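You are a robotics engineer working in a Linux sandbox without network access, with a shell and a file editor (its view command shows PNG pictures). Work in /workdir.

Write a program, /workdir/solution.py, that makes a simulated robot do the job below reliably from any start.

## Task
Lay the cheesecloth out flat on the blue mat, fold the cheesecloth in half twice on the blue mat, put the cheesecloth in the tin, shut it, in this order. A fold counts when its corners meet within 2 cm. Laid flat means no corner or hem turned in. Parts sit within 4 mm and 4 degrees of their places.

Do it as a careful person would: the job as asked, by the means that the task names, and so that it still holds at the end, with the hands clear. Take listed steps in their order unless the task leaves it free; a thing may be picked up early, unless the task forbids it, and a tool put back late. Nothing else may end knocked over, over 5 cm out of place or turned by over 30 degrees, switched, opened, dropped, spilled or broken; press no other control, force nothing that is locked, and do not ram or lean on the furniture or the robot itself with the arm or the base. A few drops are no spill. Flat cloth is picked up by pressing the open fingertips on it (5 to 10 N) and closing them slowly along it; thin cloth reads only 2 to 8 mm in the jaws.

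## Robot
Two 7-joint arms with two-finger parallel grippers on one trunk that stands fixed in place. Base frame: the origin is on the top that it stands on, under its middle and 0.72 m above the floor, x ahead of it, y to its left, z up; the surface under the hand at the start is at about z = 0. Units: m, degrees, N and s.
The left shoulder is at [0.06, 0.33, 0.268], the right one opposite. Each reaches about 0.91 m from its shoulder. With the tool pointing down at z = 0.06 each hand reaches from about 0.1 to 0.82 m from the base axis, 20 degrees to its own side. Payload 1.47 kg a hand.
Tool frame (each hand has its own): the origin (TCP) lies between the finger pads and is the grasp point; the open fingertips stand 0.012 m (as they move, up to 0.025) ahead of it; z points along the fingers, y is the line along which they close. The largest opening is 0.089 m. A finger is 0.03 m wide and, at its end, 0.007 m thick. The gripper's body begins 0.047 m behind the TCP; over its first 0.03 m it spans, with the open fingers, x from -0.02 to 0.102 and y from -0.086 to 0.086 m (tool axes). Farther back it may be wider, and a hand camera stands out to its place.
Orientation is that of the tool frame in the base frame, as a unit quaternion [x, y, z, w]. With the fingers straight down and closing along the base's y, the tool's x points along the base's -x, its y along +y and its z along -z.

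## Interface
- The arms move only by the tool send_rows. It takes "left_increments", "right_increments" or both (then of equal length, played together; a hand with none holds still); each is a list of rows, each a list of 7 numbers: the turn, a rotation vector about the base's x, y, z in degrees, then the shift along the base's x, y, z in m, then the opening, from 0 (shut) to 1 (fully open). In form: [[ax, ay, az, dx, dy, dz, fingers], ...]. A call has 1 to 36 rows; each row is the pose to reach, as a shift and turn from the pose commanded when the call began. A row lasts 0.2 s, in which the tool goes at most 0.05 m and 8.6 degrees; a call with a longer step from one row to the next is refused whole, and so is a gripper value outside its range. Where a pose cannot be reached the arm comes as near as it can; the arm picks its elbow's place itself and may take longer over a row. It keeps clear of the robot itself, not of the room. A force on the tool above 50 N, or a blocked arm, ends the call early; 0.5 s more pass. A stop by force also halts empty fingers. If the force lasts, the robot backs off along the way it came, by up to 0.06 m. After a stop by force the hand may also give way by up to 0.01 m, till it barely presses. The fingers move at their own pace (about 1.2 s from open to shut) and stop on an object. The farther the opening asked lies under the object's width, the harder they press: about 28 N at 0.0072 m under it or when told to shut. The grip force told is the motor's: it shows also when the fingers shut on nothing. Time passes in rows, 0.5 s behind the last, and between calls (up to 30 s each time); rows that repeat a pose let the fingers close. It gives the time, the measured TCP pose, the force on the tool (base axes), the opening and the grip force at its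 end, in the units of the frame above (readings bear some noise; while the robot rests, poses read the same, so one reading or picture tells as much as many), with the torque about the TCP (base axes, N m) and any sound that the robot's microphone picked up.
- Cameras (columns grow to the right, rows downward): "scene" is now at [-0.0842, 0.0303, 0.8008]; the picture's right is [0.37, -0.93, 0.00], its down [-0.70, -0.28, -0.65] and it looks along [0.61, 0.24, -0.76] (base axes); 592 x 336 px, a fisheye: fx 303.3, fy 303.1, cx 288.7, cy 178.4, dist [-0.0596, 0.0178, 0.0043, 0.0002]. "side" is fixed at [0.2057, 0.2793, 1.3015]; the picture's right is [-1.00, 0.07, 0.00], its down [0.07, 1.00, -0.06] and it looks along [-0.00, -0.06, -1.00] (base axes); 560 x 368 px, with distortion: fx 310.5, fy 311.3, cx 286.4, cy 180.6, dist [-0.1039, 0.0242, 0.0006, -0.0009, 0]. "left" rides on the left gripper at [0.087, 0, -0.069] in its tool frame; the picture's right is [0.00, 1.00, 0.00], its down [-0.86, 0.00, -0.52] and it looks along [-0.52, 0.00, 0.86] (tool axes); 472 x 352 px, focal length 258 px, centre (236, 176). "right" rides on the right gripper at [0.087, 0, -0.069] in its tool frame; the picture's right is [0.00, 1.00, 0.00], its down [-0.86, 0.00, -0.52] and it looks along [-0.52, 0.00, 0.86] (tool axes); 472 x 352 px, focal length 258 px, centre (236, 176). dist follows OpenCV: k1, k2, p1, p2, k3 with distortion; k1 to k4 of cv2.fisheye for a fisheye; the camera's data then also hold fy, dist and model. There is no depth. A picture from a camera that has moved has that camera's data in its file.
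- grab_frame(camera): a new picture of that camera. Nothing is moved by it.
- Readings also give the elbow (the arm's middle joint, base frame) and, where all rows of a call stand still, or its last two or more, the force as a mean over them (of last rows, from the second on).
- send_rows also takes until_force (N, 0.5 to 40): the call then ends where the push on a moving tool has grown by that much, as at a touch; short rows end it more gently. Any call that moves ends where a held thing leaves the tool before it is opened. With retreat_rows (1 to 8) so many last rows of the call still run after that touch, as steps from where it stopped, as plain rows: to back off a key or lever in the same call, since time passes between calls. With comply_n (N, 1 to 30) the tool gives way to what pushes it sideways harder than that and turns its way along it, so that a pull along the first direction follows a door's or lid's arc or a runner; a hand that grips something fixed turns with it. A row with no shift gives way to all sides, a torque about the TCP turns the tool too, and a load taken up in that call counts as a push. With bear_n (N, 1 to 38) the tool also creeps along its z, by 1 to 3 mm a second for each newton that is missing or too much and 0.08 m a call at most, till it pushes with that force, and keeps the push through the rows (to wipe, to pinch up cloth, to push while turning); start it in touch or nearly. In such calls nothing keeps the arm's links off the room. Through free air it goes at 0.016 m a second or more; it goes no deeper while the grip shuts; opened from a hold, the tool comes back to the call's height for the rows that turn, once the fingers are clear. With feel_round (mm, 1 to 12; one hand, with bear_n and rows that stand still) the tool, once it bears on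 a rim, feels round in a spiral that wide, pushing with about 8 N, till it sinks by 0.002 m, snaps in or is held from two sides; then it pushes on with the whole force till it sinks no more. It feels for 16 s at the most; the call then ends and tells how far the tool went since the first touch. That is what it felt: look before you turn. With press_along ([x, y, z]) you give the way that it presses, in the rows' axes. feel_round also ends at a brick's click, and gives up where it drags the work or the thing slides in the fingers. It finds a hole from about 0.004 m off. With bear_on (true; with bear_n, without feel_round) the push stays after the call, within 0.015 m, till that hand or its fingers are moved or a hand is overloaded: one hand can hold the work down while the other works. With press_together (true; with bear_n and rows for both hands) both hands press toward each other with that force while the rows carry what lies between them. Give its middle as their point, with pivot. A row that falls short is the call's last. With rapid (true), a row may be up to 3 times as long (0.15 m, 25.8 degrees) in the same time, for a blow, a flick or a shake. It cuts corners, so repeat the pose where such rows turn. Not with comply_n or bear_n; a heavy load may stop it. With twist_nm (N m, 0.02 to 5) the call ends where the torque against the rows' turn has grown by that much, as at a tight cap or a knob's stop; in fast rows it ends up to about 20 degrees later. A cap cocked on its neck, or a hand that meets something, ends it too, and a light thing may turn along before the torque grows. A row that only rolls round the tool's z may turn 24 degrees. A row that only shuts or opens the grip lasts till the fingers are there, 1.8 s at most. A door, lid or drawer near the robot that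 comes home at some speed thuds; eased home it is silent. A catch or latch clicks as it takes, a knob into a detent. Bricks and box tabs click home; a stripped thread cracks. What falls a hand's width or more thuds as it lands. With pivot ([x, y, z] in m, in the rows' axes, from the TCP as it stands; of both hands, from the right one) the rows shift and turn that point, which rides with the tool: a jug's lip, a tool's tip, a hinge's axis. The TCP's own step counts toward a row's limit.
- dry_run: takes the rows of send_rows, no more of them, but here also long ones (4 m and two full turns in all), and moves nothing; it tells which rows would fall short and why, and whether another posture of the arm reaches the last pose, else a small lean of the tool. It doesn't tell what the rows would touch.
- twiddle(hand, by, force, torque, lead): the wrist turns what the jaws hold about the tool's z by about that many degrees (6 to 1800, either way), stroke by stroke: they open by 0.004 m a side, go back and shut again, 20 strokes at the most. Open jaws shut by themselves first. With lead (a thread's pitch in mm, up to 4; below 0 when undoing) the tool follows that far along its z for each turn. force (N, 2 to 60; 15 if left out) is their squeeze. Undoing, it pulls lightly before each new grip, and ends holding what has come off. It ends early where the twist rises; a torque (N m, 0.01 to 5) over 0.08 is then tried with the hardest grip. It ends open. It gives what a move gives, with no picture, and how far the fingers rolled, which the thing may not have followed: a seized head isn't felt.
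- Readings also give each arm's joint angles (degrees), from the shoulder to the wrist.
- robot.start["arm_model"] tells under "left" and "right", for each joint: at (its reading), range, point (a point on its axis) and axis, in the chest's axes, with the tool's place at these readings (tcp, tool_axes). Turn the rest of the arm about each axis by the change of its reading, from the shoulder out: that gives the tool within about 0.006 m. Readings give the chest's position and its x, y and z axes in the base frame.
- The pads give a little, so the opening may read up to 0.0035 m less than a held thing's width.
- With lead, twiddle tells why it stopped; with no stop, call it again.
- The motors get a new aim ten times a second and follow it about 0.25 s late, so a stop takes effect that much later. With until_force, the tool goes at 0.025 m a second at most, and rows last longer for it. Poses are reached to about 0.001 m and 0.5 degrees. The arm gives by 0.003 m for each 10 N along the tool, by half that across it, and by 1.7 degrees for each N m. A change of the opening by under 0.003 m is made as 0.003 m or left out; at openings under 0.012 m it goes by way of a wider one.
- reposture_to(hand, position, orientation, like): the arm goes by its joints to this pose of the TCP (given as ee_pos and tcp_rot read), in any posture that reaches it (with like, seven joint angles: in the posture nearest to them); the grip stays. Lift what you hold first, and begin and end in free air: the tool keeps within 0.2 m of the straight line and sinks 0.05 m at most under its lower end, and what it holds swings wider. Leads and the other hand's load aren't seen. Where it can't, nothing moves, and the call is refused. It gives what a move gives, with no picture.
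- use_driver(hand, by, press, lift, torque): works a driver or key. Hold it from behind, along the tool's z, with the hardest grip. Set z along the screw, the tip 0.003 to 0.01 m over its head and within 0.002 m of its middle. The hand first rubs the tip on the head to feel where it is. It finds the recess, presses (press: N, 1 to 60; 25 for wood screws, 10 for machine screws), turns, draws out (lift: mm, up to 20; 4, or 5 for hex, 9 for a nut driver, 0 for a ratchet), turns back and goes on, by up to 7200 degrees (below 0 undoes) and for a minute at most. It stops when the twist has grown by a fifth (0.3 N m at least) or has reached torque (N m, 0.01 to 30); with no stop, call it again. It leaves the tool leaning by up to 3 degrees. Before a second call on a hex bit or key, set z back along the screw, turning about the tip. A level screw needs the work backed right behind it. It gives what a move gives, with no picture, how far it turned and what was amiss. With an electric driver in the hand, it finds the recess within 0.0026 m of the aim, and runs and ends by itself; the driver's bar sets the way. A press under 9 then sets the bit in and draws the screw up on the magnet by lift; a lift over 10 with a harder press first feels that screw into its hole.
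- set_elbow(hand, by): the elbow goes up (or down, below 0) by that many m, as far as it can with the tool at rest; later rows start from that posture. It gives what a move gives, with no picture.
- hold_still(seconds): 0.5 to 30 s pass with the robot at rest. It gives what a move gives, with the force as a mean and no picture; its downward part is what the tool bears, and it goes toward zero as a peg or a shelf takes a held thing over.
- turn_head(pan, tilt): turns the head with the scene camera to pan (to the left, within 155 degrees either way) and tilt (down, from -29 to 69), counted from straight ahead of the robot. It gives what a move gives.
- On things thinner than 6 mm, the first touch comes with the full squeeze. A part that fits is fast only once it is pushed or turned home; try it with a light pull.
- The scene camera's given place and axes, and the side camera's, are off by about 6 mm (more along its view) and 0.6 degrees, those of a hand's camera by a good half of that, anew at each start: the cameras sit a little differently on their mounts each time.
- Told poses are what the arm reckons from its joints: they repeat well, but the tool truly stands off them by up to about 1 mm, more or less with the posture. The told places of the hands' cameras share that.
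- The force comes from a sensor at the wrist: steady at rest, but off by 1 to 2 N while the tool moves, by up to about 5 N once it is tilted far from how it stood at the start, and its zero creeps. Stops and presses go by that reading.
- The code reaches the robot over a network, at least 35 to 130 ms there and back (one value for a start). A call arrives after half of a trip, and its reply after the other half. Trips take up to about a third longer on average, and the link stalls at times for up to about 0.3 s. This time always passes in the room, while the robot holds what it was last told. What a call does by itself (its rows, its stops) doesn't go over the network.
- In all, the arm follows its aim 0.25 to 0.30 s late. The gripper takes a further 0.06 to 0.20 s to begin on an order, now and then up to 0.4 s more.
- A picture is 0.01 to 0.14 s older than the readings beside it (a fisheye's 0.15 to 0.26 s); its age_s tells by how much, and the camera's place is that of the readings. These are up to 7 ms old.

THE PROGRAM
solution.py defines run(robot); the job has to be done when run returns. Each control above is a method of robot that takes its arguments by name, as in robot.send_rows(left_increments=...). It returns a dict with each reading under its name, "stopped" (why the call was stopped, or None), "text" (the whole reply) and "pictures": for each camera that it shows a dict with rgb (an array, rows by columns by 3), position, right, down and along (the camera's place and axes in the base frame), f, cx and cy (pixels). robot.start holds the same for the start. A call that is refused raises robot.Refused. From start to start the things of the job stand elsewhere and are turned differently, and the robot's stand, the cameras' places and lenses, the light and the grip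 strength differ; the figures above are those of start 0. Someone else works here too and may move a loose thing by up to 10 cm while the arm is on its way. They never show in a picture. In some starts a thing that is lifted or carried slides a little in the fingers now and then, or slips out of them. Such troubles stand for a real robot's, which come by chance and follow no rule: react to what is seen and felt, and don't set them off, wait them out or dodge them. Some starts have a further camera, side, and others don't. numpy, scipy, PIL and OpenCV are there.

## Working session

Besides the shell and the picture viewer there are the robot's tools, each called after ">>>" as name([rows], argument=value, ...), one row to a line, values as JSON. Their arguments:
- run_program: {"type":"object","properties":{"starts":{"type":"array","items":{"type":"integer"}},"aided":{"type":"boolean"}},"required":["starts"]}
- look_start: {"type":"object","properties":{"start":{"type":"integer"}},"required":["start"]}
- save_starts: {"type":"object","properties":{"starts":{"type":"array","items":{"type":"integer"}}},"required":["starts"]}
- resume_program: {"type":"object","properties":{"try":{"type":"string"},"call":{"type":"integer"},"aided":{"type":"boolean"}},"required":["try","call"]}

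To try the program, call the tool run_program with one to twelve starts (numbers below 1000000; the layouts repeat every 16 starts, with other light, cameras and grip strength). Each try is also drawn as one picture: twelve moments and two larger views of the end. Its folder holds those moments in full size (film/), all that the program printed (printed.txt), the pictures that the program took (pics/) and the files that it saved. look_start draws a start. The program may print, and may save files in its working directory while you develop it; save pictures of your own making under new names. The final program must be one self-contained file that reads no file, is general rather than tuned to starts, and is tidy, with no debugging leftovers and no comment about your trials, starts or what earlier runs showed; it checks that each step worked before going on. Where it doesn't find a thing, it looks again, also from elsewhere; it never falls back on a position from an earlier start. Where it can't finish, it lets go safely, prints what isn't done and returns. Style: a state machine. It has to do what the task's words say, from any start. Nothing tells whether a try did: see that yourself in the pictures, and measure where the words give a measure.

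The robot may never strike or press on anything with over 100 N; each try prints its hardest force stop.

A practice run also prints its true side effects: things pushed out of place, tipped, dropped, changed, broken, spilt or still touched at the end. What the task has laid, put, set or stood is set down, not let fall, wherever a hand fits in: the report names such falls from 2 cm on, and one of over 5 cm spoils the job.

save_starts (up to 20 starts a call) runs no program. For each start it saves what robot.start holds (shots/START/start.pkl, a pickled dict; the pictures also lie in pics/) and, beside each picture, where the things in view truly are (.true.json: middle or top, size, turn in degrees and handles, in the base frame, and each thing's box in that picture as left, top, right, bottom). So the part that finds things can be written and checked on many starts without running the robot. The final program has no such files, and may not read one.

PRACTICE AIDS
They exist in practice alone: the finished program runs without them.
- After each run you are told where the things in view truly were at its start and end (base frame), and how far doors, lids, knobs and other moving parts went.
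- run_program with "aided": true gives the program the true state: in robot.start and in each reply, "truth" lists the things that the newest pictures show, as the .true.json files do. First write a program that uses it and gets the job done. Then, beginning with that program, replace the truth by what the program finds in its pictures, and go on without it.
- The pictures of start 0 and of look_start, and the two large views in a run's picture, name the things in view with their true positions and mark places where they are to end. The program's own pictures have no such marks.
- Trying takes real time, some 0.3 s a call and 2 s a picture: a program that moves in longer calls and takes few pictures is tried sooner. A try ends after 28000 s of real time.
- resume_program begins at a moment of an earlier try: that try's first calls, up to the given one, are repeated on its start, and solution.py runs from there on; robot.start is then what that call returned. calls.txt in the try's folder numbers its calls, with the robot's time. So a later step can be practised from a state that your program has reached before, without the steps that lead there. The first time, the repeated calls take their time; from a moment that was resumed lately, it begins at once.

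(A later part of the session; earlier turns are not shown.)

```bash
        if self.stage == LAID and neat and box.width > CLOTH_SIDE - 0.02 and abs(wrap(box.yaw, 90)) < 20:
            tips = self.square_tips()
            short = CLOTH_SIDE - np.linalg.norm(tips - np.roll(tips, 1, 0), axis=1).min()
            if short > 0.014 and self.smoothings < 2:
                return self.smooth
            if short < 0.02:
                return self.fold_once
        if self.stage == FOLDED_ONCE and neat and abs(box.length - CLOTH_SIDE) < 0.018 and abs(box.width - CLOTH_SIDE / 2) < 0.011:
            return self.fold_twice
        if self.stage == FOLDED_TWICE and neat and box.length < CLOTH_SIDE / 2 + 0.013 and box.width > CLOTH_SIDE / 2 - 0.012:
            return self.stow
        if self.stage != HEAP:
            self.stage = HEAP
            raise Setback('the cloth does not lie as it should')
        return self.draw_out

    # ---- laying out

    def draw_out(self):
        """Takes the heap by its best corner and draws it out; the opposite corner trails behind."""
        body, fingers, cloth, edge_x = self.body, self.fingers, self.cloth, self.scene.edge_x
        corners = sorted(cloth.corners, key=lambda c: -c.score * min(sum(c.runs), 0.2) * length(c.tip - cloth.middle))
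        spots = [Spot.at_corner(corner, 1) for corner in [*corners, cloth.corner_toward(unit(-45))]]
        spots = [s for s in spots if 0.17 < s.place[0] < edge_x - 0.015 and 0.2 < length(s.place - SHOULDER['right']) < 0.74
                 and length(s.place - SHOULDER['left']) > 0.18] or [Spot(cloth.middle, unit(90), -180, 45)]
        if not fingers.pinch({'right': spots[0]}):
            raise Setback('the corner was missed')
        x = float(np.clip(edge_x - 0.15, 0.32, 0.38))
        here, yaw = body.pose('right'), fingers.yaw_for('right', 90, (x, 0.14), (x, -0.25))
        top = body.eased('right', [x, 0.14, 0.35], yaw)
        rising = body.eased('right', here.tips * 0.6 + top.tips * 0.4 + 0.08 * UP, (here.yaw + yaw) / 2)
        fingers.carry({'right': rising}, {'right': top}, wait=2)
        fingers.carry(*({'right': body.eased('right', place, yaw)} for place in ([x, -0.17, 0.04], [x, -0.25, 0.02])), speed=0.18)
        return self.halve

    def take_with_left(self, point, yaws, choose):
        """Looks, and pinches the spot that choose picks; tries again where the fingers come up empty."""
        for _ in range(3):
            if self.fingers.pinch({'left': choose(self.see_cloth('left', point, 0.3, yaws))}):
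                return
            self.fingers.check_hold(['right'])
            self.body.withdraw(['left'])
        raise Setback('the corner was missed')

    def halve(self):
        """Takes the trailing corner too and lays the cloth down as a triangle, one side corner standing out."""
        body, fingers, edge_x = self.body, self.fingers, self.scene.edge_x
        held = body.pose('right').tips[:2]

        def trailing(cloth):
            corner = cloth.corner_toward(direction(cloth.edge[np.argmax(np.linalg.norm(cloth.edge - held, axis=1))] - held))
            spot = Spot.at_corner(corner, 1, float(np.clip(corner.runs[1] - 0.03, PINCH_AT, 0.06)))
            spot.suits = -160
            return spot

        self.take_with_left(held + [0, 0.3], [-135, -180, -90], trailing)
        start, end = max(0.175, edge_x - 0.31), edge_x - 0.025
        yaws = {h: fingers.yaw_for(h, -90 * sign, (start, 0.18 * sign), (end, 0.18 * sign)) for h, sign in SIDES.items()}
        fingers.carry(fingers.abreast(0.35, 0, 0.26, min(length(body.pose('left').tips[:2] - held), 0.30), yaws))
        span = fingers.stretch(0.12) - 0.015
        fingers.carry(fingers.abreast(start, 0, 0.26, span, yaws), wait=2)
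        fingers.carry(fingers.abreast(start + 0.16, 0, 0.07, span, yaws), fingers.abreast(end, 0, 0.012, span, yaws), speed=0.15)
        fingers.let_go(['left'])
        return self.take_side_corner

    def take_side_corner(self):
        held = self.body.pose('right').tips[:2]
        self.take_with_left(held + [-0.15, 0.17], [-180, -135, -225], lambda cloth: Spot.at_corner(cloth.corner_toward(unit(180)), 0))
        return self.lay

    def lay(self):
        """With two neighbouring corners held: lets the cloth hang, then draws it over the table's edge onto the mat."""
        body, fingers, scene, ahead = self.body, self.fingers, self.scene, unit(0)
        y, drop = scene.mat_low[1] + 0.175, CLOTH_SIDE - 0.02
        end, beyond = scene.mat_high[0] - 0.022 - drop, scene.edge_x + 0.04
        yaws = {h: fingers.yaw_for(h, -45 * sign, (0.25, y + 0.11 * sign), (beyond, y + 0.11 * sign)) for h, sign in SIDES.items()}
        here = {hand: body.pose(hand) for hand in HANDS}
        span = min(length(here['left'].tips - here['right'].tips), CLOTH_SIDE - 0.11)
        hang = fingers.abreast(scene.edge_x - 0.08, y - 0.05, 0.29, span, yaws, ahead)
        fingers.carry({h: body.eased(h, (2 * here[h].tips + hang[h].tips) / 3 + 0.06 * UP, (2 * here[h].yaw + yaws[h]) / 3)
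                       for h in HANDS}, hang)
        span = fingers.stretch(0.10) - 0.006

        def at(x, z):
            nearest = {'left': SHOULDER['left'][0] + 0.102, 'right': SHOULDER['left'][0] + 0.085}
            return {h: body.eased(h, [max(x, nearest[h]), y + sign * span / 2, z], yaws[h], ahead) for h, sign in SIDES.items()}

        fingers.carry(at(beyond, drop + 0.035), at(beyond, drop - 0.035), wait=2)
        fingers.carry(at(scene.edge_x - 0.07, 0.11), at(end + 0.08, 0.045), at(end, 0.03), speed=0.12)
        fingers.carry(at(end, MAT_TOP + 0.006), speed=0.05)
        fingers.rub({h: unit(90) * sign * PINCH * JAW / 2 for h, sign in SIDES.items()}, 0.0, PINCH, 3)
        body.withdraw(HANDS)
        self.stage, self.smoothings, self.cloth_at = LAID, 0, np.array([max(end, 0.16) + drop / 2, y])
        return self.assess

    def smooth(self):
        """Strokes outward the corner that lies farthest from where a flat cloth would have it."""
        body, tips = self.body, self.square_tips()
        along = direction(tips[3] - tips[2])
        middle = (tips[2] + tips[3]) / 2 + np.array([-along[1], along[0]]) * CLOTH_SIDE / 2
        outs = np.array([unit(heading(along) - 90 + turn) for turn in (135, -135, -45, 45)])
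        lacks = middle + outs * CLOTH_SIDE / math.sqrt(2) - tips
        worst = int(np.argmax((lacks * outs).sum(1)))
        hand, other = ('left', 'right') if worst in (0, 3) else ('right', 'left')
        place = tips[worst] - outs[worst] * 0.016
        body.park(other)
        pose = self.fingers.pinch_pose(hand, Spot(place, direction(lacks[worst]), -180, 0))
        body.hover({hand: pose}, 0.0)
        body.move({hand: pose.moved(0.003 * UP)}, speed=0.1)
        self.fingers.rub({hand: lacks[worst] * 1.2}, 0.0, 0.0, 3)
        body.withdraw([hand])
        self.smoothings += 1
        return self.assess

    # ---- folding

    def fold_once(self):
        """Lifts the cloth by its middle line, so that both halves hang together, and lays them down one on the other."""
        fingers, scene, ahead = self.fingers, self.scene, unit(0)
        tips = self.square_tips()
        middles = {'left': (tips[0] + tips[3]) / 2, 'right': (tips[1] + tips[2]) / 2}
        across = direction(middles['left'] - middles['right'])
        along = unit(heading(across) - 90)
        if not fingers.pinch({h: Spot(self.cloth.rim(middles[h], sign * across) - sign * across * PINCH_IN, along, -90, heading(along))
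                              for h, sign in SIDES.items()}):
            raise Setback('a hem was missed')
        self.stage, y = FOLDED_ONCE, scene.mat_low[1] + 0.18
        x, middle_x = scene.mat_high[0] + 0.015, max(tips[:, 0].mean(), 0.3)
        yaws = {h: fingers.yaw_for(h, 0, (middle_x, y + 0.14 * sign), (x, y + 0.14 * sign)) for h, sign in SIDES.items()}
        fingers.carry(fingers.abreast(middle_x, y, 0.16, CLOTH_SIDE - 0.03, yaws, ahead), speed=0.12)
        span = fingers.stretch(0.05) - 0.008
        fingers.carry(fingers.abreast(x, y, 0.155, span, yaws, ahead), wait=2)
        fingers.carry(*(fingers.abreast(x - back, y, z, span, yaws, ahead) for back, z in ((0.05, 0.10), (0.15, 0.035), (0.18, 0.015))),
                      speed=0.1)
        fingers.let_go(HANDS)
        self.cloth_at = np.array([x - 0.125, y])
        return self.assess

    def fold_twice(self):
        """Turns the strip's right end over onto its left end."""
        body, fingers, box, take = self.body, self.fingers, self.cloth.box(), self.take2
        along = unit(90 + wrap(box.yaw - 90, 180))
        source, target = self.cloth.rim(box.middle, -along), self.cloth.rim(box.middle, along)
        fingers.scoop('left', source, along, take, 2)
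        self.stage, here = FOLDED_TWICE, body.pose('left')

        def short_of(distance, z, pitch):
            return {'left': body.eased('left', [*(target - along * (take + distance)), z], here.yaw, lean=-along * pitch, spare=0.4)}

        way = (target - here.tips[:2]) @ along - take
        fingers.carry(short_of(0.8 * way, 0.075, 0), short_of(0.5 * way, 0.10, 7), short_of(0.05, 0.07, 14), speed=0.1)
        cloth = self.scene.cloth('left', self.scene.camera('left'))
        if cloth is not None and length(cloth.rim(target, along) - target) < 0.04:
            target = cloth.rim(target, along)
        fingers.carry(short_of(0.012, 0.04, 20), short_of(0.0, 0.016, 20), speed=0.08, wait=1)
        fingers.let_go(['left'], 0.4, along)
        self.cloth_at = target - along * CLOTH_SIDE / 4
        return self.assess

    # ---- the tin

    def stow(self):
        """Takes the packet by an open edge, so that no layer can shift, and lays it down in the tin."""
        body, fingers, scene, box, take = self.body, self.fingers, self.scene, self.cloth.box(), self.take4
        tin = self.tin = scene.find_tin(self.tin)
        out = unit(wrap(box.yaw, 90) + self.side4)
        fingers.scoop('left', self.cloth.rim(box.middle, out), -out, take, 4)
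        here, drop = body.pose('left'), CLOTH_SIDE / 2 - take
        ahead = unit(tin.yaw + self.side4)
        yaw = here.yaw + wrap(heading(ahead) - heading(out))

        def over_tin(offset, z):
            return {'left': body.eased('left', [*(tin.middle + ahead * offset), z], yaw, spare=0.4)}

        fingers.carry(*({'left': body.eased('left', [*(here.tips[:2] - out * back), z], here.yaw)}
                        for back, z in ((0.035, 0.095), (0.09, drop + 0.09))), speed=0.1)
        fingers.carry(over_tin(-0.07, drop + 0.09), speed=0.12, wait=3)
        fingers.carry(over_tin(-0.072, drop + 0.012), over_tin(-0.04, drop - 0.018), over_tin(0.02, 0.06),
                      over_tin(drop - 0.08, 0.016), speed=0.08, wait=1)
        fingers.let_go(['left'], 0.3, ahead)
        return self.check_stowed

    def check_stowed(self):
        scene = self.scene
        tin = self.tin = scene.find_tin(self.tin)
        cloth = scene.cloth_in_tin(scene.camera('left'), tin)
        inside = cloth and np.abs((cloth.edge - tin.middle) @ np.array([unit(tin.yaw), unit(tin.yaw + 90)]).T).max() < TIN_SIDE / 2
        if not inside:
            self.stage = HEAP
            raise Setback('the packet does not lie folded in the tin')
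        self.stage = STOWED
        return self.take_lid

    def fetch_back(self):
        """Brings a cloth that lies badly in or on the tin back to the table."""
        body, fingers, scene = self.body, self.fingers, self.scene
        self.stage = HEAP
        body.park('right')
        tin = self.tin = scene.find_tin(self.tin)
        cloth = scene.cloth_in_tin(scene.camera('left'), tin)
        if cloth is None:
            raise Setback('the cloth is not in sight')
        place = tin.middle + np.clip(cloth.middle - tin.middle, -0.04, 0.04)
        if not fingers.pinch({'left': Spot(place, unit(tin.yaw + 90), -180, 0)}):
            raise Setback('the cloth was missed')
        self.cloth_at = np.array([scene.edge_x - 0.17, scene.mat_low[1] + 0.05])
        fingers.carry(*({'left': body.eased('left', p, -180)} for p in ([*place, 0.33], [*self.cloth_at, 0.33], [*self.cloth_at, 0.03])))
        fingers.let_go(['left'])
        return self.assess

    def take_lid(self):
        body, scene = self.body, self.scene
        lid = self.lid = scene.find_lid(self.lid)
        pose = Pose.tips_at([*lid.middle, lid.top], -155 + wrap(lid.yaw + 155, 180))
        body.hover({'left': pose}, 0.45, 0.06)
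        bars = scene.bars(scene.shelf_view(scene.camera('left'), lid.top + 0.02))
        if not any(abs(cross(bar.middle - lid.middle, unit(lid.yaw))) < 0.006 and length(bar.middle - lid.middle) < 0.02 for bar in bars):
            raise Setback('the lid is not where it was')
        body.move({'left': pose.moved(0.012 * UP)}, speed=0.1)
        if not body.move({'left': pose.moved(-0.016 * UP)}, speed=0.02, until_force=4):
            raise Setback('the lid was not felt')
        touch = body.pose('left')
        body.move({'left': touch.moved(0.005 * UP)})
        body.set_grips({'left': 0.0})
        if not 0.006 < body.gap('left') < 0.02:
            body.set_grips({'left': 0.45})
            raise Setback('the handle was missed')
        lid.top = touch.tips[2] + 0.003
        self.lid_rest = body.pose('left')
        return self.shut

    def shut(self):
        body, tin, rest = self.body, self.tin, self.lid_rest
        yaw = (-90 if rest.yaw > -200 else -270) + tin.yaw
        seat = Pose([*tin.middle, rest.pos[2] + LID_SHUT - self.lid.top], yaw)
        over = seat.moved(0.04 * UP)
        raised = Pose([*rest.pos[:2], over.pos[2]], rest.yaw)
        clear = Pose((raised.pos + over.pos) / 2 + [0, 0.04, 0], (rest.yaw + yaw) / 2)
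        body.move({'left': [raised, clear, over, seat.moved(0.024 * UP)]}, speed=0.12)
        body.move({'left': seat.moved(-0.012 * UP)}, speed=0.02, until_force=6)
        if body.pose('left').pos[2] > seat.pos[2] + 0.006:
            body.call('send_rows', left_increments=[[0] * 7] * 5, bear_n=12, feel_round=6)
        body.call('send_rows', left_increments=[[0] * 7] * 5, bear_n=15)
        body.set_grips({'left': 0.45})
        self.lid_rest = None
        body.withdraw(['left'])
        return self.check_shut

    def check_shut(self):
        lid = self.lid = self.scene.find_lid(self.tin)
        if length(lid.middle - self.tin.middle) > 0.005 or abs(wrap(lid.yaw - self.tin.yaw, 90)) > 3 or lid.top > LID_SHUT + 0.009:
            raise Setback('the lid does not sit on the tin')
        self.stage = SHUT
        print('The cloth lies folded in the shut tin.')
        return None

    # ---- setbacks

    def free_hands(self):
        """Sets down what the hands hold and lifts them clear."""
        body, fingers = self.body, self.fingers
        holding = [hand for hand in HANDS if fingers.holds(hand)]
        for hand in HANDS:
            if hand not in holding and body.pose(hand).tips[2] < 0.12:
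                body.withdraw([hand])
        if holding and self.lid_rest:
            rest, high = self.lid_rest, max(body.pose('left').pos[2], self.lid_rest.pos[2] + 0.075)
            body.move({'left': [Pose([*body.pose('left').pos[:2], high], body.pose('left').yaw),
                                Pose([*rest.pos[:2], high], rest.yaw), rest.moved(0.02 * UP)]}, speed=0.12)
            body.move({'left': rest.moved(-0.01 * UP)}, speed=0.02, until_force=4)
        elif holding:
            for hand in set(HANDS) - set(holding):
                if body.pose(hand).tips[2] > 0.05:
                    body.park(hand)
            here = {hand: body.pose(hand) for hand in holding}
            middle = np.mean([pose.tips for pose in here.values()], axis=0)
            low = middle[2] < 0.04 and middle[0] < self.scene.edge_x and middle[1] < self.scene.mat_high[1]
            place = middle[:2] if low else np.array([self.scene.edge_x - 0.16, np.clip(middle[1], -0.1, self.scene.mat_low[1] + 0.15)])
            heights = [0.015] if low else [max(middle[2], 0.2), 0.03]
            body.move({h: [body.eased(h, [*(p.tips[:2] - middle[:2] + place), z], p.yaw) for z in heights] for h, p in here.items()})
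            self.cloth_at = place
        self.lid_rest = None
        if holding:
            fingers.let_go(holding, 0.45)

    def recover(self):
        self.free_hands()
        if not self.surveyed:
            return self.survey
        return self.take_lid if self.stage == STOWED else self.assess

    def give_up(self):
        try:
            self.free_hands()
        except Setback as setback:
            print(f'give_up: {setback}')
            self.body.set_grips(dict.fromkeys(HANDS, 0.5))
        print('Not done: ' + ', '.join(STEPS[self.stage:]))
        return None


def run(robot):
    Job(robot).run()
E
cat > src/z_dev.py <<'E'


import time, pickle, os, traceback, builtins, re, functools
np.set_printoptions(precision=4, suppress=True, linewidth=200)
T0 = time.time()
def log(*a):
    with open('log.txt', 'a') as F: builtins.print(*a, file=F)
def print(*a):
    log('PRINT', *a); builtins.print(*a)
def start_no(): return int(re.search(r'start(\d+)', os.getcwd()).group(1))
def truth(body, name, key=None):
    for t in body.now.get('truth') or []:
        if t['name'] == name and (key is None or key in t): return t
STATE = ['']
_call = Body.call
_n = [0]
def call(self, control, **a):
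    t = self.now['time']
    r = _call(self, control, **a)
    extra = [l[:200] for l in r['text'].split('\n') if not l.startswith(('time', 'left_', 'right_', 'chest', 'head', 'right joints', 'left joints', 'taken', 'hardest', 'stops so'))]
    who = '<'.join(f.name for f in traceback.extract_stack()[-2:-8:-1] if f.name not in ('play', '<module>', 'wrapped', 'run'))
    with open('moves.txt', 'a') as F:
        builtins.print(f"{self.now['time']:.1f} +{self.now['time']-t:.1f} {control} {who}", *[f"| {h[0]} {self.pose(h).tips} {self.pose(h).yaw:.0f} {self.pose(h).lean.round(0)} g{self.gap(h)*1e3:.1f} J{np.array(self.joints(h)).round(0).astype(int).tolist()} F{self.now[h+'_ft_force']}" for h in HANDS if h + '_increments' in a or a.get('hand') == h], *extra, file=F)
    if extra and control != 'dry_run' and 'as much as was asked' not in str(extra): log(f"{self.now['time']:.1f} note", extra)
    if control == 'grab_frame':
        _n[0] += 1
        job = JOB[0]
        extra = dict(mount=job.scene.mount.get(a['camera']), wood=job.scene.wood.get(a['camera']), edge_x=job.scene.edge_x, mat=(job.scene.mat_low, job.scene.mat_high))
        pickle.dump((r['pictures'][a['camera']], {k: v for k, v in self.now.items() if k not in ('pictures', 'arm_model')}, extra), open(f"p{_n[0]:03d}_{STATE[0]}_{a['camera']}.pkl", 'wb'))
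        c = truth(self, 'cheesecloth') or {}
        l, t = truth(self, 'tin lid') or {}, truth(self, 'tin', 'centre') or {}
        if STATE[0] in ('take_lid', 'shut', 'check_shut') or 'lid' in STATE[0]: log(f"{self.now['time']:.1f} pic {_n[0]} {STATE[0]} lid {l.get('centre')} {l.get('yaw')} {l.get('tilt')} tin {t.get('centre')} {t.get('yaw')}")
        elif STATE[0] != 'survey': log(f"{self.now['time']:.1f} pic {_n[0]} {STATE[0]} own {c.get('own_corners')} open {c.get('lies_open')} top {c.get('top_z')}")
    return r
Body.call = call
JOB = [None]
Corner.__repr__ = lambda s: f'C({s.tip} ang {s.angle:.0f} out {heading(s.out):.0f} run {s.runs[0]*1e3:.0f},{s.runs[1]*1e3:.0f} sc {s.score:.2f})'
Box.__repr__ = lambda s: f'B({s.middle} yaw {s.yaw:.1f} {s.length:.4f} x {s.width:.4f} top {s.top:.4f})'
def hook(cls, name, before=None, after=None):
    f = getattr(cls, name)
    @functools.wraps(f)
    def wrapped(self, *a, **k):
        if before: before(self, *a)
        r = f(self, *a, **k)
        if after: after(self, r, *a)
        return r
    setattr(cls, name, wrapped)
def snap(tag, cam):
    s = STATE[0]; STATE[0] = tag; JOB[0].body.picture(cam); STATE[0] = s
for _name in ('survey assess draw_out halve take_side_corner lay smooth fold_once fold_twice stow check_stowed fetch_back take_lid shut check_shut recover give_up').split():
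    def _b(self, _name=_name): STATE[0] = _name; log(f"{self.body.now['time']:.1f} == {_name} (stage {self.stage}; call {len(open('moves.txt').readlines()) if os.path.exists('moves.txt') else 0})")
    if hasattr(Job, _name): hook(Job, _name, _b)
def _cloth(self, c, *a):
    if c is None: return log('     no cloth')
    b = c.box(); y = wrap(b.yaw, 90); tips = np.array([c.tip_toward(unit(y + t)) for t in (135, -135, -45, 45)])
    log(f'     {b} fill {c.area/b.length/b.width:.3f} sight {c.in_sight.mean():.2f} sides {np.linalg.norm(tips - np.roll(tips, 1, 0), axis=1).round(3)}')
    if STATE[0] in ('halve', 'take_side_corner') or JOB[0].stage == HEAP:
        for x in c.corners[:3]: log('    ', x)
hook(Scene, 'cloth', after=_cloth); hook(Scene, 'cloth_in_tin', after=_cloth)
hook(Scene, 'calibrate', after=lambda s, r, h, *a: log('     calib', h, r, (s.mount[h][:3] * 1e3).round(1), np.degrees(s.mount[h][3:]).round(2), 'wood', round(s.wood[h], 3), 'edge', s.edge_x))
hook(Scene, 'spot_tin', after=lambda s, r, *a: log('     tin', r)); hook(Scene, 'spot_lid', after=lambda s, r, *a: log('     lid', r))
hook(Fingers, 'stretch', after=lambda s, r, *a: log(f'     span {r:.3f}'))
hook(Fingers, 'pinch', after=lambda s, r, spots: log('     pinch', {h: s.body.gap(h) for h in spots}))
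hook(Fingers, 'scoop', after=lambda s, r, h, *a: (log('     scoop', s.body.gap(h)), snap('scooped', h)))
hook(Job, '__init__', after=lambda s, r, *a: (JOB.__setitem__(0, s), setup(s)))
_run = run
def run(robot):
    try: _run(robot)
    except Exception: log(traceback.format_exc()); print(traceback.format_exc()[-400:])
    print(STATE, round(time.time() - T0))
E
cat > src/x4.py <<'E'

def setup(job):
    job.MOST_SETBACKS = 2
    job.take2, job.take4, job.side4 = [(0.021, 0.026, 0), (0.018, 0.022, 0), (0.021, 0.026, 90), (0.018, 0.03, 0), (0.024, 0.022, 90), (0.021, 0.026, 0)][start_no() % 6]
hook(Fingers, 'let_go', before=lambda s, hands, *a: STATE[0] in ('fold_twice', 'stow') and snap('land', 'left'))
E
sh build.sh x4; python3 -c "
import ast;ast.parse(open('solution.py').read())"; wc -l solution.py
```

```text
1306 solution.py
```

```bash
cd /workdir && ls . src dev runs && cat build.sh && wc -l src/* && cat src/a_geo.py src/b_body.py
```

```text
.:
build.sh
dev
pics
runs
shots
solution.py
src
src_011
start0

dev:
base.py
draw.py
e1.py
e2.py
e3.py
e4.py
e5.py
e6.py
e7.py
kin.py
lib.py
mock.py
mont.py
t1.py
t2.py
t3.py
t4.py
t5.py
vis.py

runs:
002_start0
003_start0
003_start1
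003_start2
003_start3
003_start4
003_start5
003_start6
003_start7
004_start1
005_start0
005_start16
005_start19
005_start3
005_start32
005_start35
005_start4
005_start48
005_start5
005_start51
005_start6
005_start7
006_start0
006_start3
006_start4
006_start5
006_start6
006_start7
007_start0
007_start16
007_start32
007_start48
007_start64
007_start80
008_start0
008_start1
008_start2
008_start3
008_start4
008_start6
009_start0
009_start1
009_start13
009_start2
009_start3
009_start4
010_start0
010_start1
010_start13
010_start2
010_start3
010_start4
011_start0
011_start1
011_start13
011_start2
011_start3
011_start4
012_start0

src:
a_geo.py
b_body.py
c_see.py
d_job.py
x1.py
x2.py
x3.py
x4.py
z_dev.py
cat src/a_geo.py src/b_body.py src/c_see.py src/d_job.py src/z_dev.py src/$1.py > solution.py
  137 src/a_geo.py
  166 src/b_body.py
  411 src/c_see.py
  517 src/d_job.py
   67 src/x1.py
  110 src/x2.py
   95 src/x3.py
    5 src/x4.py
   70 src/z_dev.py
 1578 total
"""Lays a cheesecloth flat on the mat, folds it twice, puts it in the tin and shuts the tin."""
import math
from dataclasses import dataclass

import cv2
import numpy as np
from scipy import ndimage, optimize
from scipy.spatial.transform import Rotation

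HANDS = ('left', 'right')
SHOULDER = {'left': np.array([0.06, 0.33]), 'right': np.array([0.06, -0.33])}
JAW = 0.0887                                # widest opening
TIPS = 0.025                                # from the TCP to the shut fingertips
EYE = np.array([0.087, 0.0, -0.069])        # the hand camera in the tool frame
MOUNT_PLAY = np.array([0.003, 0.003, 0.004, 0.006, 0.006, 0.006])     # how far off its mount may be, m and rad
UP = np.array([0.0, 0.0, 1.0])
FINGERS_DOWN = Rotation.from_quat([0, 1, 0, 0])

MAT_TOP = 0.003
CLOTH_SIDE = 0.298
TIN_SIDE, TIN_RIM = 0.214, 0.05
LID_SIDE, LID_TOP, LID_SHUT = 0.224, 0.018, 0.053       # its top on the table and on the tin


class Setback(Exception):
    """A step did not go as planned; the job looks again and goes on from what it sees."""


# ---------------------------------------------------------------- geometry

def unit(degrees):
    return np.array([math.cos(math.radians(degrees)), math.sin(math.radians(degrees))])


def heading(v):
    return math.degrees(math.atan2(v[1], v[0]))


def wrap(degrees, period=360):
    return (degrees + period / 2) % period - period / 2


def length(v):
    return float(np.linalg.norm(v))


def direction(v):
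    return v / length(v)


def cross(a, b):
    return a[..., 0] * b[..., 1] - a[..., 1] * b[..., 0]


def azimuth(hand, point):
    return heading(np.asarray(point)[:2] - SHOULDER[hand])


def wrist_yaw(hand, point, yaw):
    """The same yaw, counted within the range that the wrist has at that point."""
    middle = azimuth(hand, point) - 180
    return middle + wrap(yaw - middle)


class Pose:
    """A tool pose. The jaws close along yaw + 90 and the camera stands toward yaw + 180.
    lean is a level vector that says where the fingertips point; its length is in degrees."""

    def __init__(self, pos, yaw, lean=(0, 0)):
        self.pos, self.yaw, self.lean = np.array(pos, float), float(yaw), np.array(lean, float)
        self.rot = Rotation.from_rotvec([self.lean[1], -self.lean[0], 0], degrees=True) \
            * Rotation.from_euler('z', self.yaw, degrees=True) * FINGERS_DOWN

    @classmethod
    def placing(cls, tool_point, place, yaw, lean=(0, 0)):
        """The pose that brings a point of the tool to a place."""
        pose = cls(place, yaw, lean)
        return pose.moved(-pose.rot.apply(tool_point))

    @classmethod
    def tips_at(cls, place, yaw, lean=(0, 0)):
        return cls.placing([0, 0, TIPS], place, yaw, lean)

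    @property
    def tips(self):
        return self.pos + self.rot.apply([0, 0, TIPS])

    def moved(self, shift):
        return Pose(self.pos + shift, self.yaw, self.lean)

    def toward(self, other, share):
        return Pose(self.pos + (other.pos - self.pos) * share, self.yaw + (other.yaw - self.yaw) * share,
                    self.lean + (other.lean - self.lean) * share)

    def angle_to(self, other):
        return math.degrees((other.rot * self.rot.inv()).magnitude())


class ArmModel:
    """Foresees the joint angles and the elbow's place, which the robot picks by itself."""

    def __init__(self, hand, model, chest):
        self.hand, self.zero = hand, np.radians(model['at'])
        self.points, self.tcp = np.array(model['point']) + chest, np.array(model['tcp']) + chest
        self.axes = np.array([direction(np.array(axis)) for axis in model['axis']])
        self.tool = np.array(model['tool_axes']).T

    def forward(self, joints):
        """The TCP, the tool's axes, and a point on and the axis of each joint."""
        turn, shift, points, axes = np.eye(3), np.zeros(3), [], []
        for point, axis, angle in zip(self.points, self.axes, joints - self.zero):
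            points.append(turn @ point + shift)
            axes.append(turn @ axis)
            step = cv2.Rodrigues(axis * angle)[0]
            turn, shift = turn @ step, shift + turn @ (point - step @ point)
        return turn @ self.tcp + shift, turn @ self.tool, np.array(points), np.array(axes)

    def solve(self, joints, pose, steps, movable=1.0):
        """The joints (degrees) that reach the pose with the least change, the elbow, and what error is left."""
        joints, goal = np.radians(joints), pose.rot.as_matrix()
        for _ in range(steps):
            tcp, tool, points, axes = self.forward(joints)
            error = np.r_[pose.pos - tcp, 0.3 * cv2.Rodrigues(goal @ tool.T)[0].ravel()]
            if length(error) < 5e-4:
                break
            jacobian = np.vstack([np.cross(axes, tcp - points).T, 0.3 * axes.T]) * movable
            change = jacobian.T @ np.linalg.solve(jacobian @ jacobian.T + 1e-5 * np.eye(6), error)
            joints = joints + change / max(1, length(change) / 0.6)
        return np.degrees(joints), points[3], length(error)

    def upright(self, pose):
        """The posture for a pose that has the elbow straight above the line from shoulder to wrist."""
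        side = -1 if self.hand == 'left' else 1
        bearing = azimuth(self.hand, pose.pos - pose.rot.apply([0, 0, 0.25]))
        guess = [side * bearing, 0, 0, 120, 0, 60, -side * (pose.yaw - bearing + 180)]
        return self.solve(guess, pose, 14, np.array([1, 1, 0, 1, 1, 1, 1]))


# ---------------------------------------------------------------- the arms

class Body:
    """Moves the arms. It keeps them from stretching fully, winding up, or backing an elbow into the room."""
    ROW = 0.2

    def __init__(self, robot):
        self.robot, self.now = robot, dict(robot.start)
        chest = np.array(robot.start['chest position'])
        self.model = {h: ArmModel(h, robot.start['arm_model'][h], chest) for h in HANDS}
        self.grip = {h: min(1.0, self.gap(h) / JAW) for h in HANDS}
        self.elbow_limit = -0.05

    def gap(self, hand):
        return self.now[hand + '_finger_gap']

    def joints(self, hand):
        return self.now[hand + '_joint angles']

    def pose(self, hand):
        pos, rot = np.array(self.now[hand + '_ee_pos']), Rotation.from_quat(self.now[hand + '_tcp_rot'])
        z = rot.apply([0, 0, 1])
        lean = unit(heading(z)) * math.degrees(math.atan2(length(z[:2]), -z[2]))
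        yaw = heading((Rotation.from_rotvec([-lean[1], lean[0], 0], degrees=True) * rot).apply([-1, 0, 0]))
        wound = azimuth(hand, pos) - 180 + self.joints(hand)[6] * (1 if hand == 'left' else -1)
        return Pose(pos, wound + wrap(yaw - wound), lean)

    def call(self, control, **arguments):
        try:
            reply = getattr(self.robot, control)(**arguments)
        except self.robot.Refused as refusal:
            raise Setback(f'{control} was refused: {refusal}') from None
        self.now.update(reply)
        return reply

    def picture(self, camera):
        return self.call('grab_frame', camera=camera)['pictures'][camera]

    def sound(self, posture, spare=0.0):
        """Whether a posture keeps within the limits; spare (0 to 1) asks for room beyond them."""
        joints, elbow, error = posture
        return (error < 0.004 and 20 + 30 * spare < joints[3] < 178 - 8 * spare and abs(joints[6]) < 174 - 4 * spare
                and elbow[0] > max(self.elbow_limit + 0.04, -0.04) * spare + self.elbow_limit * (1 - spare))

    def easy(self, hand, pose, spare=1.0):
        return (pose.pos + pose.rot.apply(EYE))[0] > self.elbow_limit and self.sound(self.model[hand].upright(pose), spare)

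    def eased(self, hand, place, yaw, way=None, lean=(0, 0), spare=1.0):
        """The fingertips at a place, the tool leaning no more than the arm needs: along way, or else radially."""
        way = unit(azimuth(hand, place)) if way is None else way
        sign = 1 if length(np.asarray(place)[:2] - SHOULDER[hand]) > 0.45 else -1
        for more in range(0, 50, 5):
            pose = Pose.tips_at(place, yaw, lean + sign * more * way)
            if self.easy(hand, pose, spare):
                return pose
        raise Setback(f'the {hand} hand does not reach {np.round(place, 2)}')

    def route(self, goals, speed, turn):
        """Rows for each hand through its poses; the hands pass their poses together."""
        goals = {h: g if isinstance(g, list) else [g] for h, g in goals.items()}
        last, rows = {h: self.pose(h) for h in goals}, {h: [] for h in goals}
        for i in range(max(map(len, goals.values()))):
            ahead = {h: g[min(i, len(g) - 1)] for h, g in goals.items()}
            seconds = max(max(length(ahead[h].pos - last[h].pos) / speed,
                              math.hypot(ahead[h].yaw - last[h].yaw, length(ahead[h].lean - last[h].lean)) / turn)
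                          for h in goals)
            count = max(1, math.ceil(seconds / self.ROW))
            for h in goals:
                rows[h] += [last[h].toward(ahead[h], k / count) for k in range(1, count + 1)]
            last = ahead
        return rows

    def passable(self, hand, rows):
        joints = self.joints(hand)
        for pose in rows:
            posture = self.model[hand].solve(joints, pose, 4)
            joints = posture[0]
            if not self.sound(posture):
                return False
        return True

    def play(self, rows, grips=None, **options):
        """Sends the rows, in as many calls as it takes. grips gives each hand's opening, one for all rows or one each."""
        count = len(next(iter(rows.values())))
        grips = {h: np.broadcast_to((grips or {}).get(h, self.grip[h]), count) for h in rows}
        done = 0
        while done < count:
            starts = {h: self.pose(h) for h in rows}
            end = min(count, done + 36)
            end = next((i for i in range(done + 1, end) if any(abs(rows[h][i].yaw - starts[h].yaw) > 150 for h in rows)), end)
            increments = {h + '_increments': [[*(pose.rot * starts[h].rot.inv()).as_rotvec(degrees=True).tolist(),
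                                               *(pose.pos - starts[h].pos).tolist(), float(grip)]
                                              for pose, grip in zip(rows[h][done:end], grips[h][done:end])] for h in rows}
            self.grip.update({h: float(grips[h][end - 1]) for h in rows})
            reply = self.call('send_rows', **increments, **options)
            if reply['stopped']:
                break
            done = end
        return reply

    def move(self, goals, speed=0.22, turn=38, grips=None, wait=0, **options):
        """Moves the hands along straight lines. With a stop asked for in options, tells whether that stop came."""
        rows = self.route(goals, speed, turn)
        for hand, poses in rows.items():
            if not self.passable(hand, poses):
                raise Setback(f'the {hand} arm cannot go straight to {poses[-1].pos.round(2)}')
            poses += poses[-1:] * wait
        stopped = self.play(rows, grips, **options)['stopped']
        if stopped and not options:
            raise Setback(stopped)
        for hand, poses in rows.items():
            if not options and length(poses[-1].pos - self.pose(hand).pos) > 0.015:
                raise Setback(f'the {hand} hand fell short of {poses[-1].pos.round(2)}')
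        return bool(stopped)

    def go(self, hand, pose, grip=None):
        """Takes an empty hand to a pose, from free air to free air."""
        here = self.pose(hand)
        posture = self.model[hand].upright(pose)
        if not self.sound(posture):
            raise Setback(f'the {hand} hand does not reach {pose.pos.round(2)}')
        near = length(pose.pos - here.pos) < 0.35 and abs(pose.yaw - here.yaw) < 70 and abs(self.joints(hand)[2]) < 25
        if near and self.passable(hand, self.route({hand: pose}, 0.22, 38)[hand]):
            self.move({hand: pose}, grips=None if grip is None else {hand: grip})
            return
        self.call('reposture_to', hand=hand, position=pose.pos.tolist(), orientation=pose.rot.as_quat().tolist(),
                  like=posture[0].tolist())
        if grip is not None and abs(grip - self.grip[hand]) > 0.05:
            self.set_grips({hand: grip})

    def hover(self, poses, opening, height=0.05):
        """Brings empty hands to that height over their poses."""
        for hand, pose in poses.items():
            here = self.pose(hand)
            if abs(pose.yaw - here.yaw) > 60 or length(pose.pos - here.pos) > 0.35 or abs(self.joints(hand)[2]) > 25:
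                self.go(hand, self.eased(hand, pose.tips + (height + 0.04) * UP, pose.yaw))
        self.move({h: pose.moved(height * UP) for h, pose in poses.items()}, grips=dict.fromkeys(poses, opening))

    def withdraw(self, hands):
        here = {h: self.pose(h) for h in hands}
        self.move({h: [p.moved(0.035 * UP), self.eased(h, p.tips + 0.09 * UP, p.yaw)] for h, p in here.items()})

    def park(self, hand):
        pose = Pose.tips_at([0.38, 0.56, 0.2], -150) if hand == 'left' else Pose.tips_at([0.42, -0.3, 0.2], -180)
        if length(pose.pos - self.pose(hand).pos) > 0.02:
            self.go(hand, pose)

    def set_grips(self, grips):
        self.call('send_rows', **{h + '_increments': [[0] * 6 + [grip]] for h, grip in grips.items()})
        self.grip.update(grips)

    def view_pose(self, hand, point, height, yaws=None):
        """An easy pose from which the hand's camera, that high up, has the point in the part of its picture above the fingers."""
        here, options = self.pose(hand), []
        for yaw in yaws if yaws is not None else [here.yaw, *range(-360, 0, 45)]:
            yaw = wrist_yaw(hand, point, yaw)
            for lean in (15, 0, 30, -15):
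                eye = np.r_[point[:2] - unit(yaw) * height * math.tan(math.radians(22 - lean)), height]
                pose = Pose.placing(EYE, eye, yaw, -unit(yaw) * lean)
                options.append((abs(yaw - here.yaw) + 3 * abs(lean - 12) + 200 * length(pose.pos - here.pos), pose))
        for _, pose in sorted(options, key=lambda option: option[0]):
            if self.easy(hand, pose):
                return pose
        raise Setback(f'the {hand} camera cannot be brought over {np.round(point, 2)}')
```

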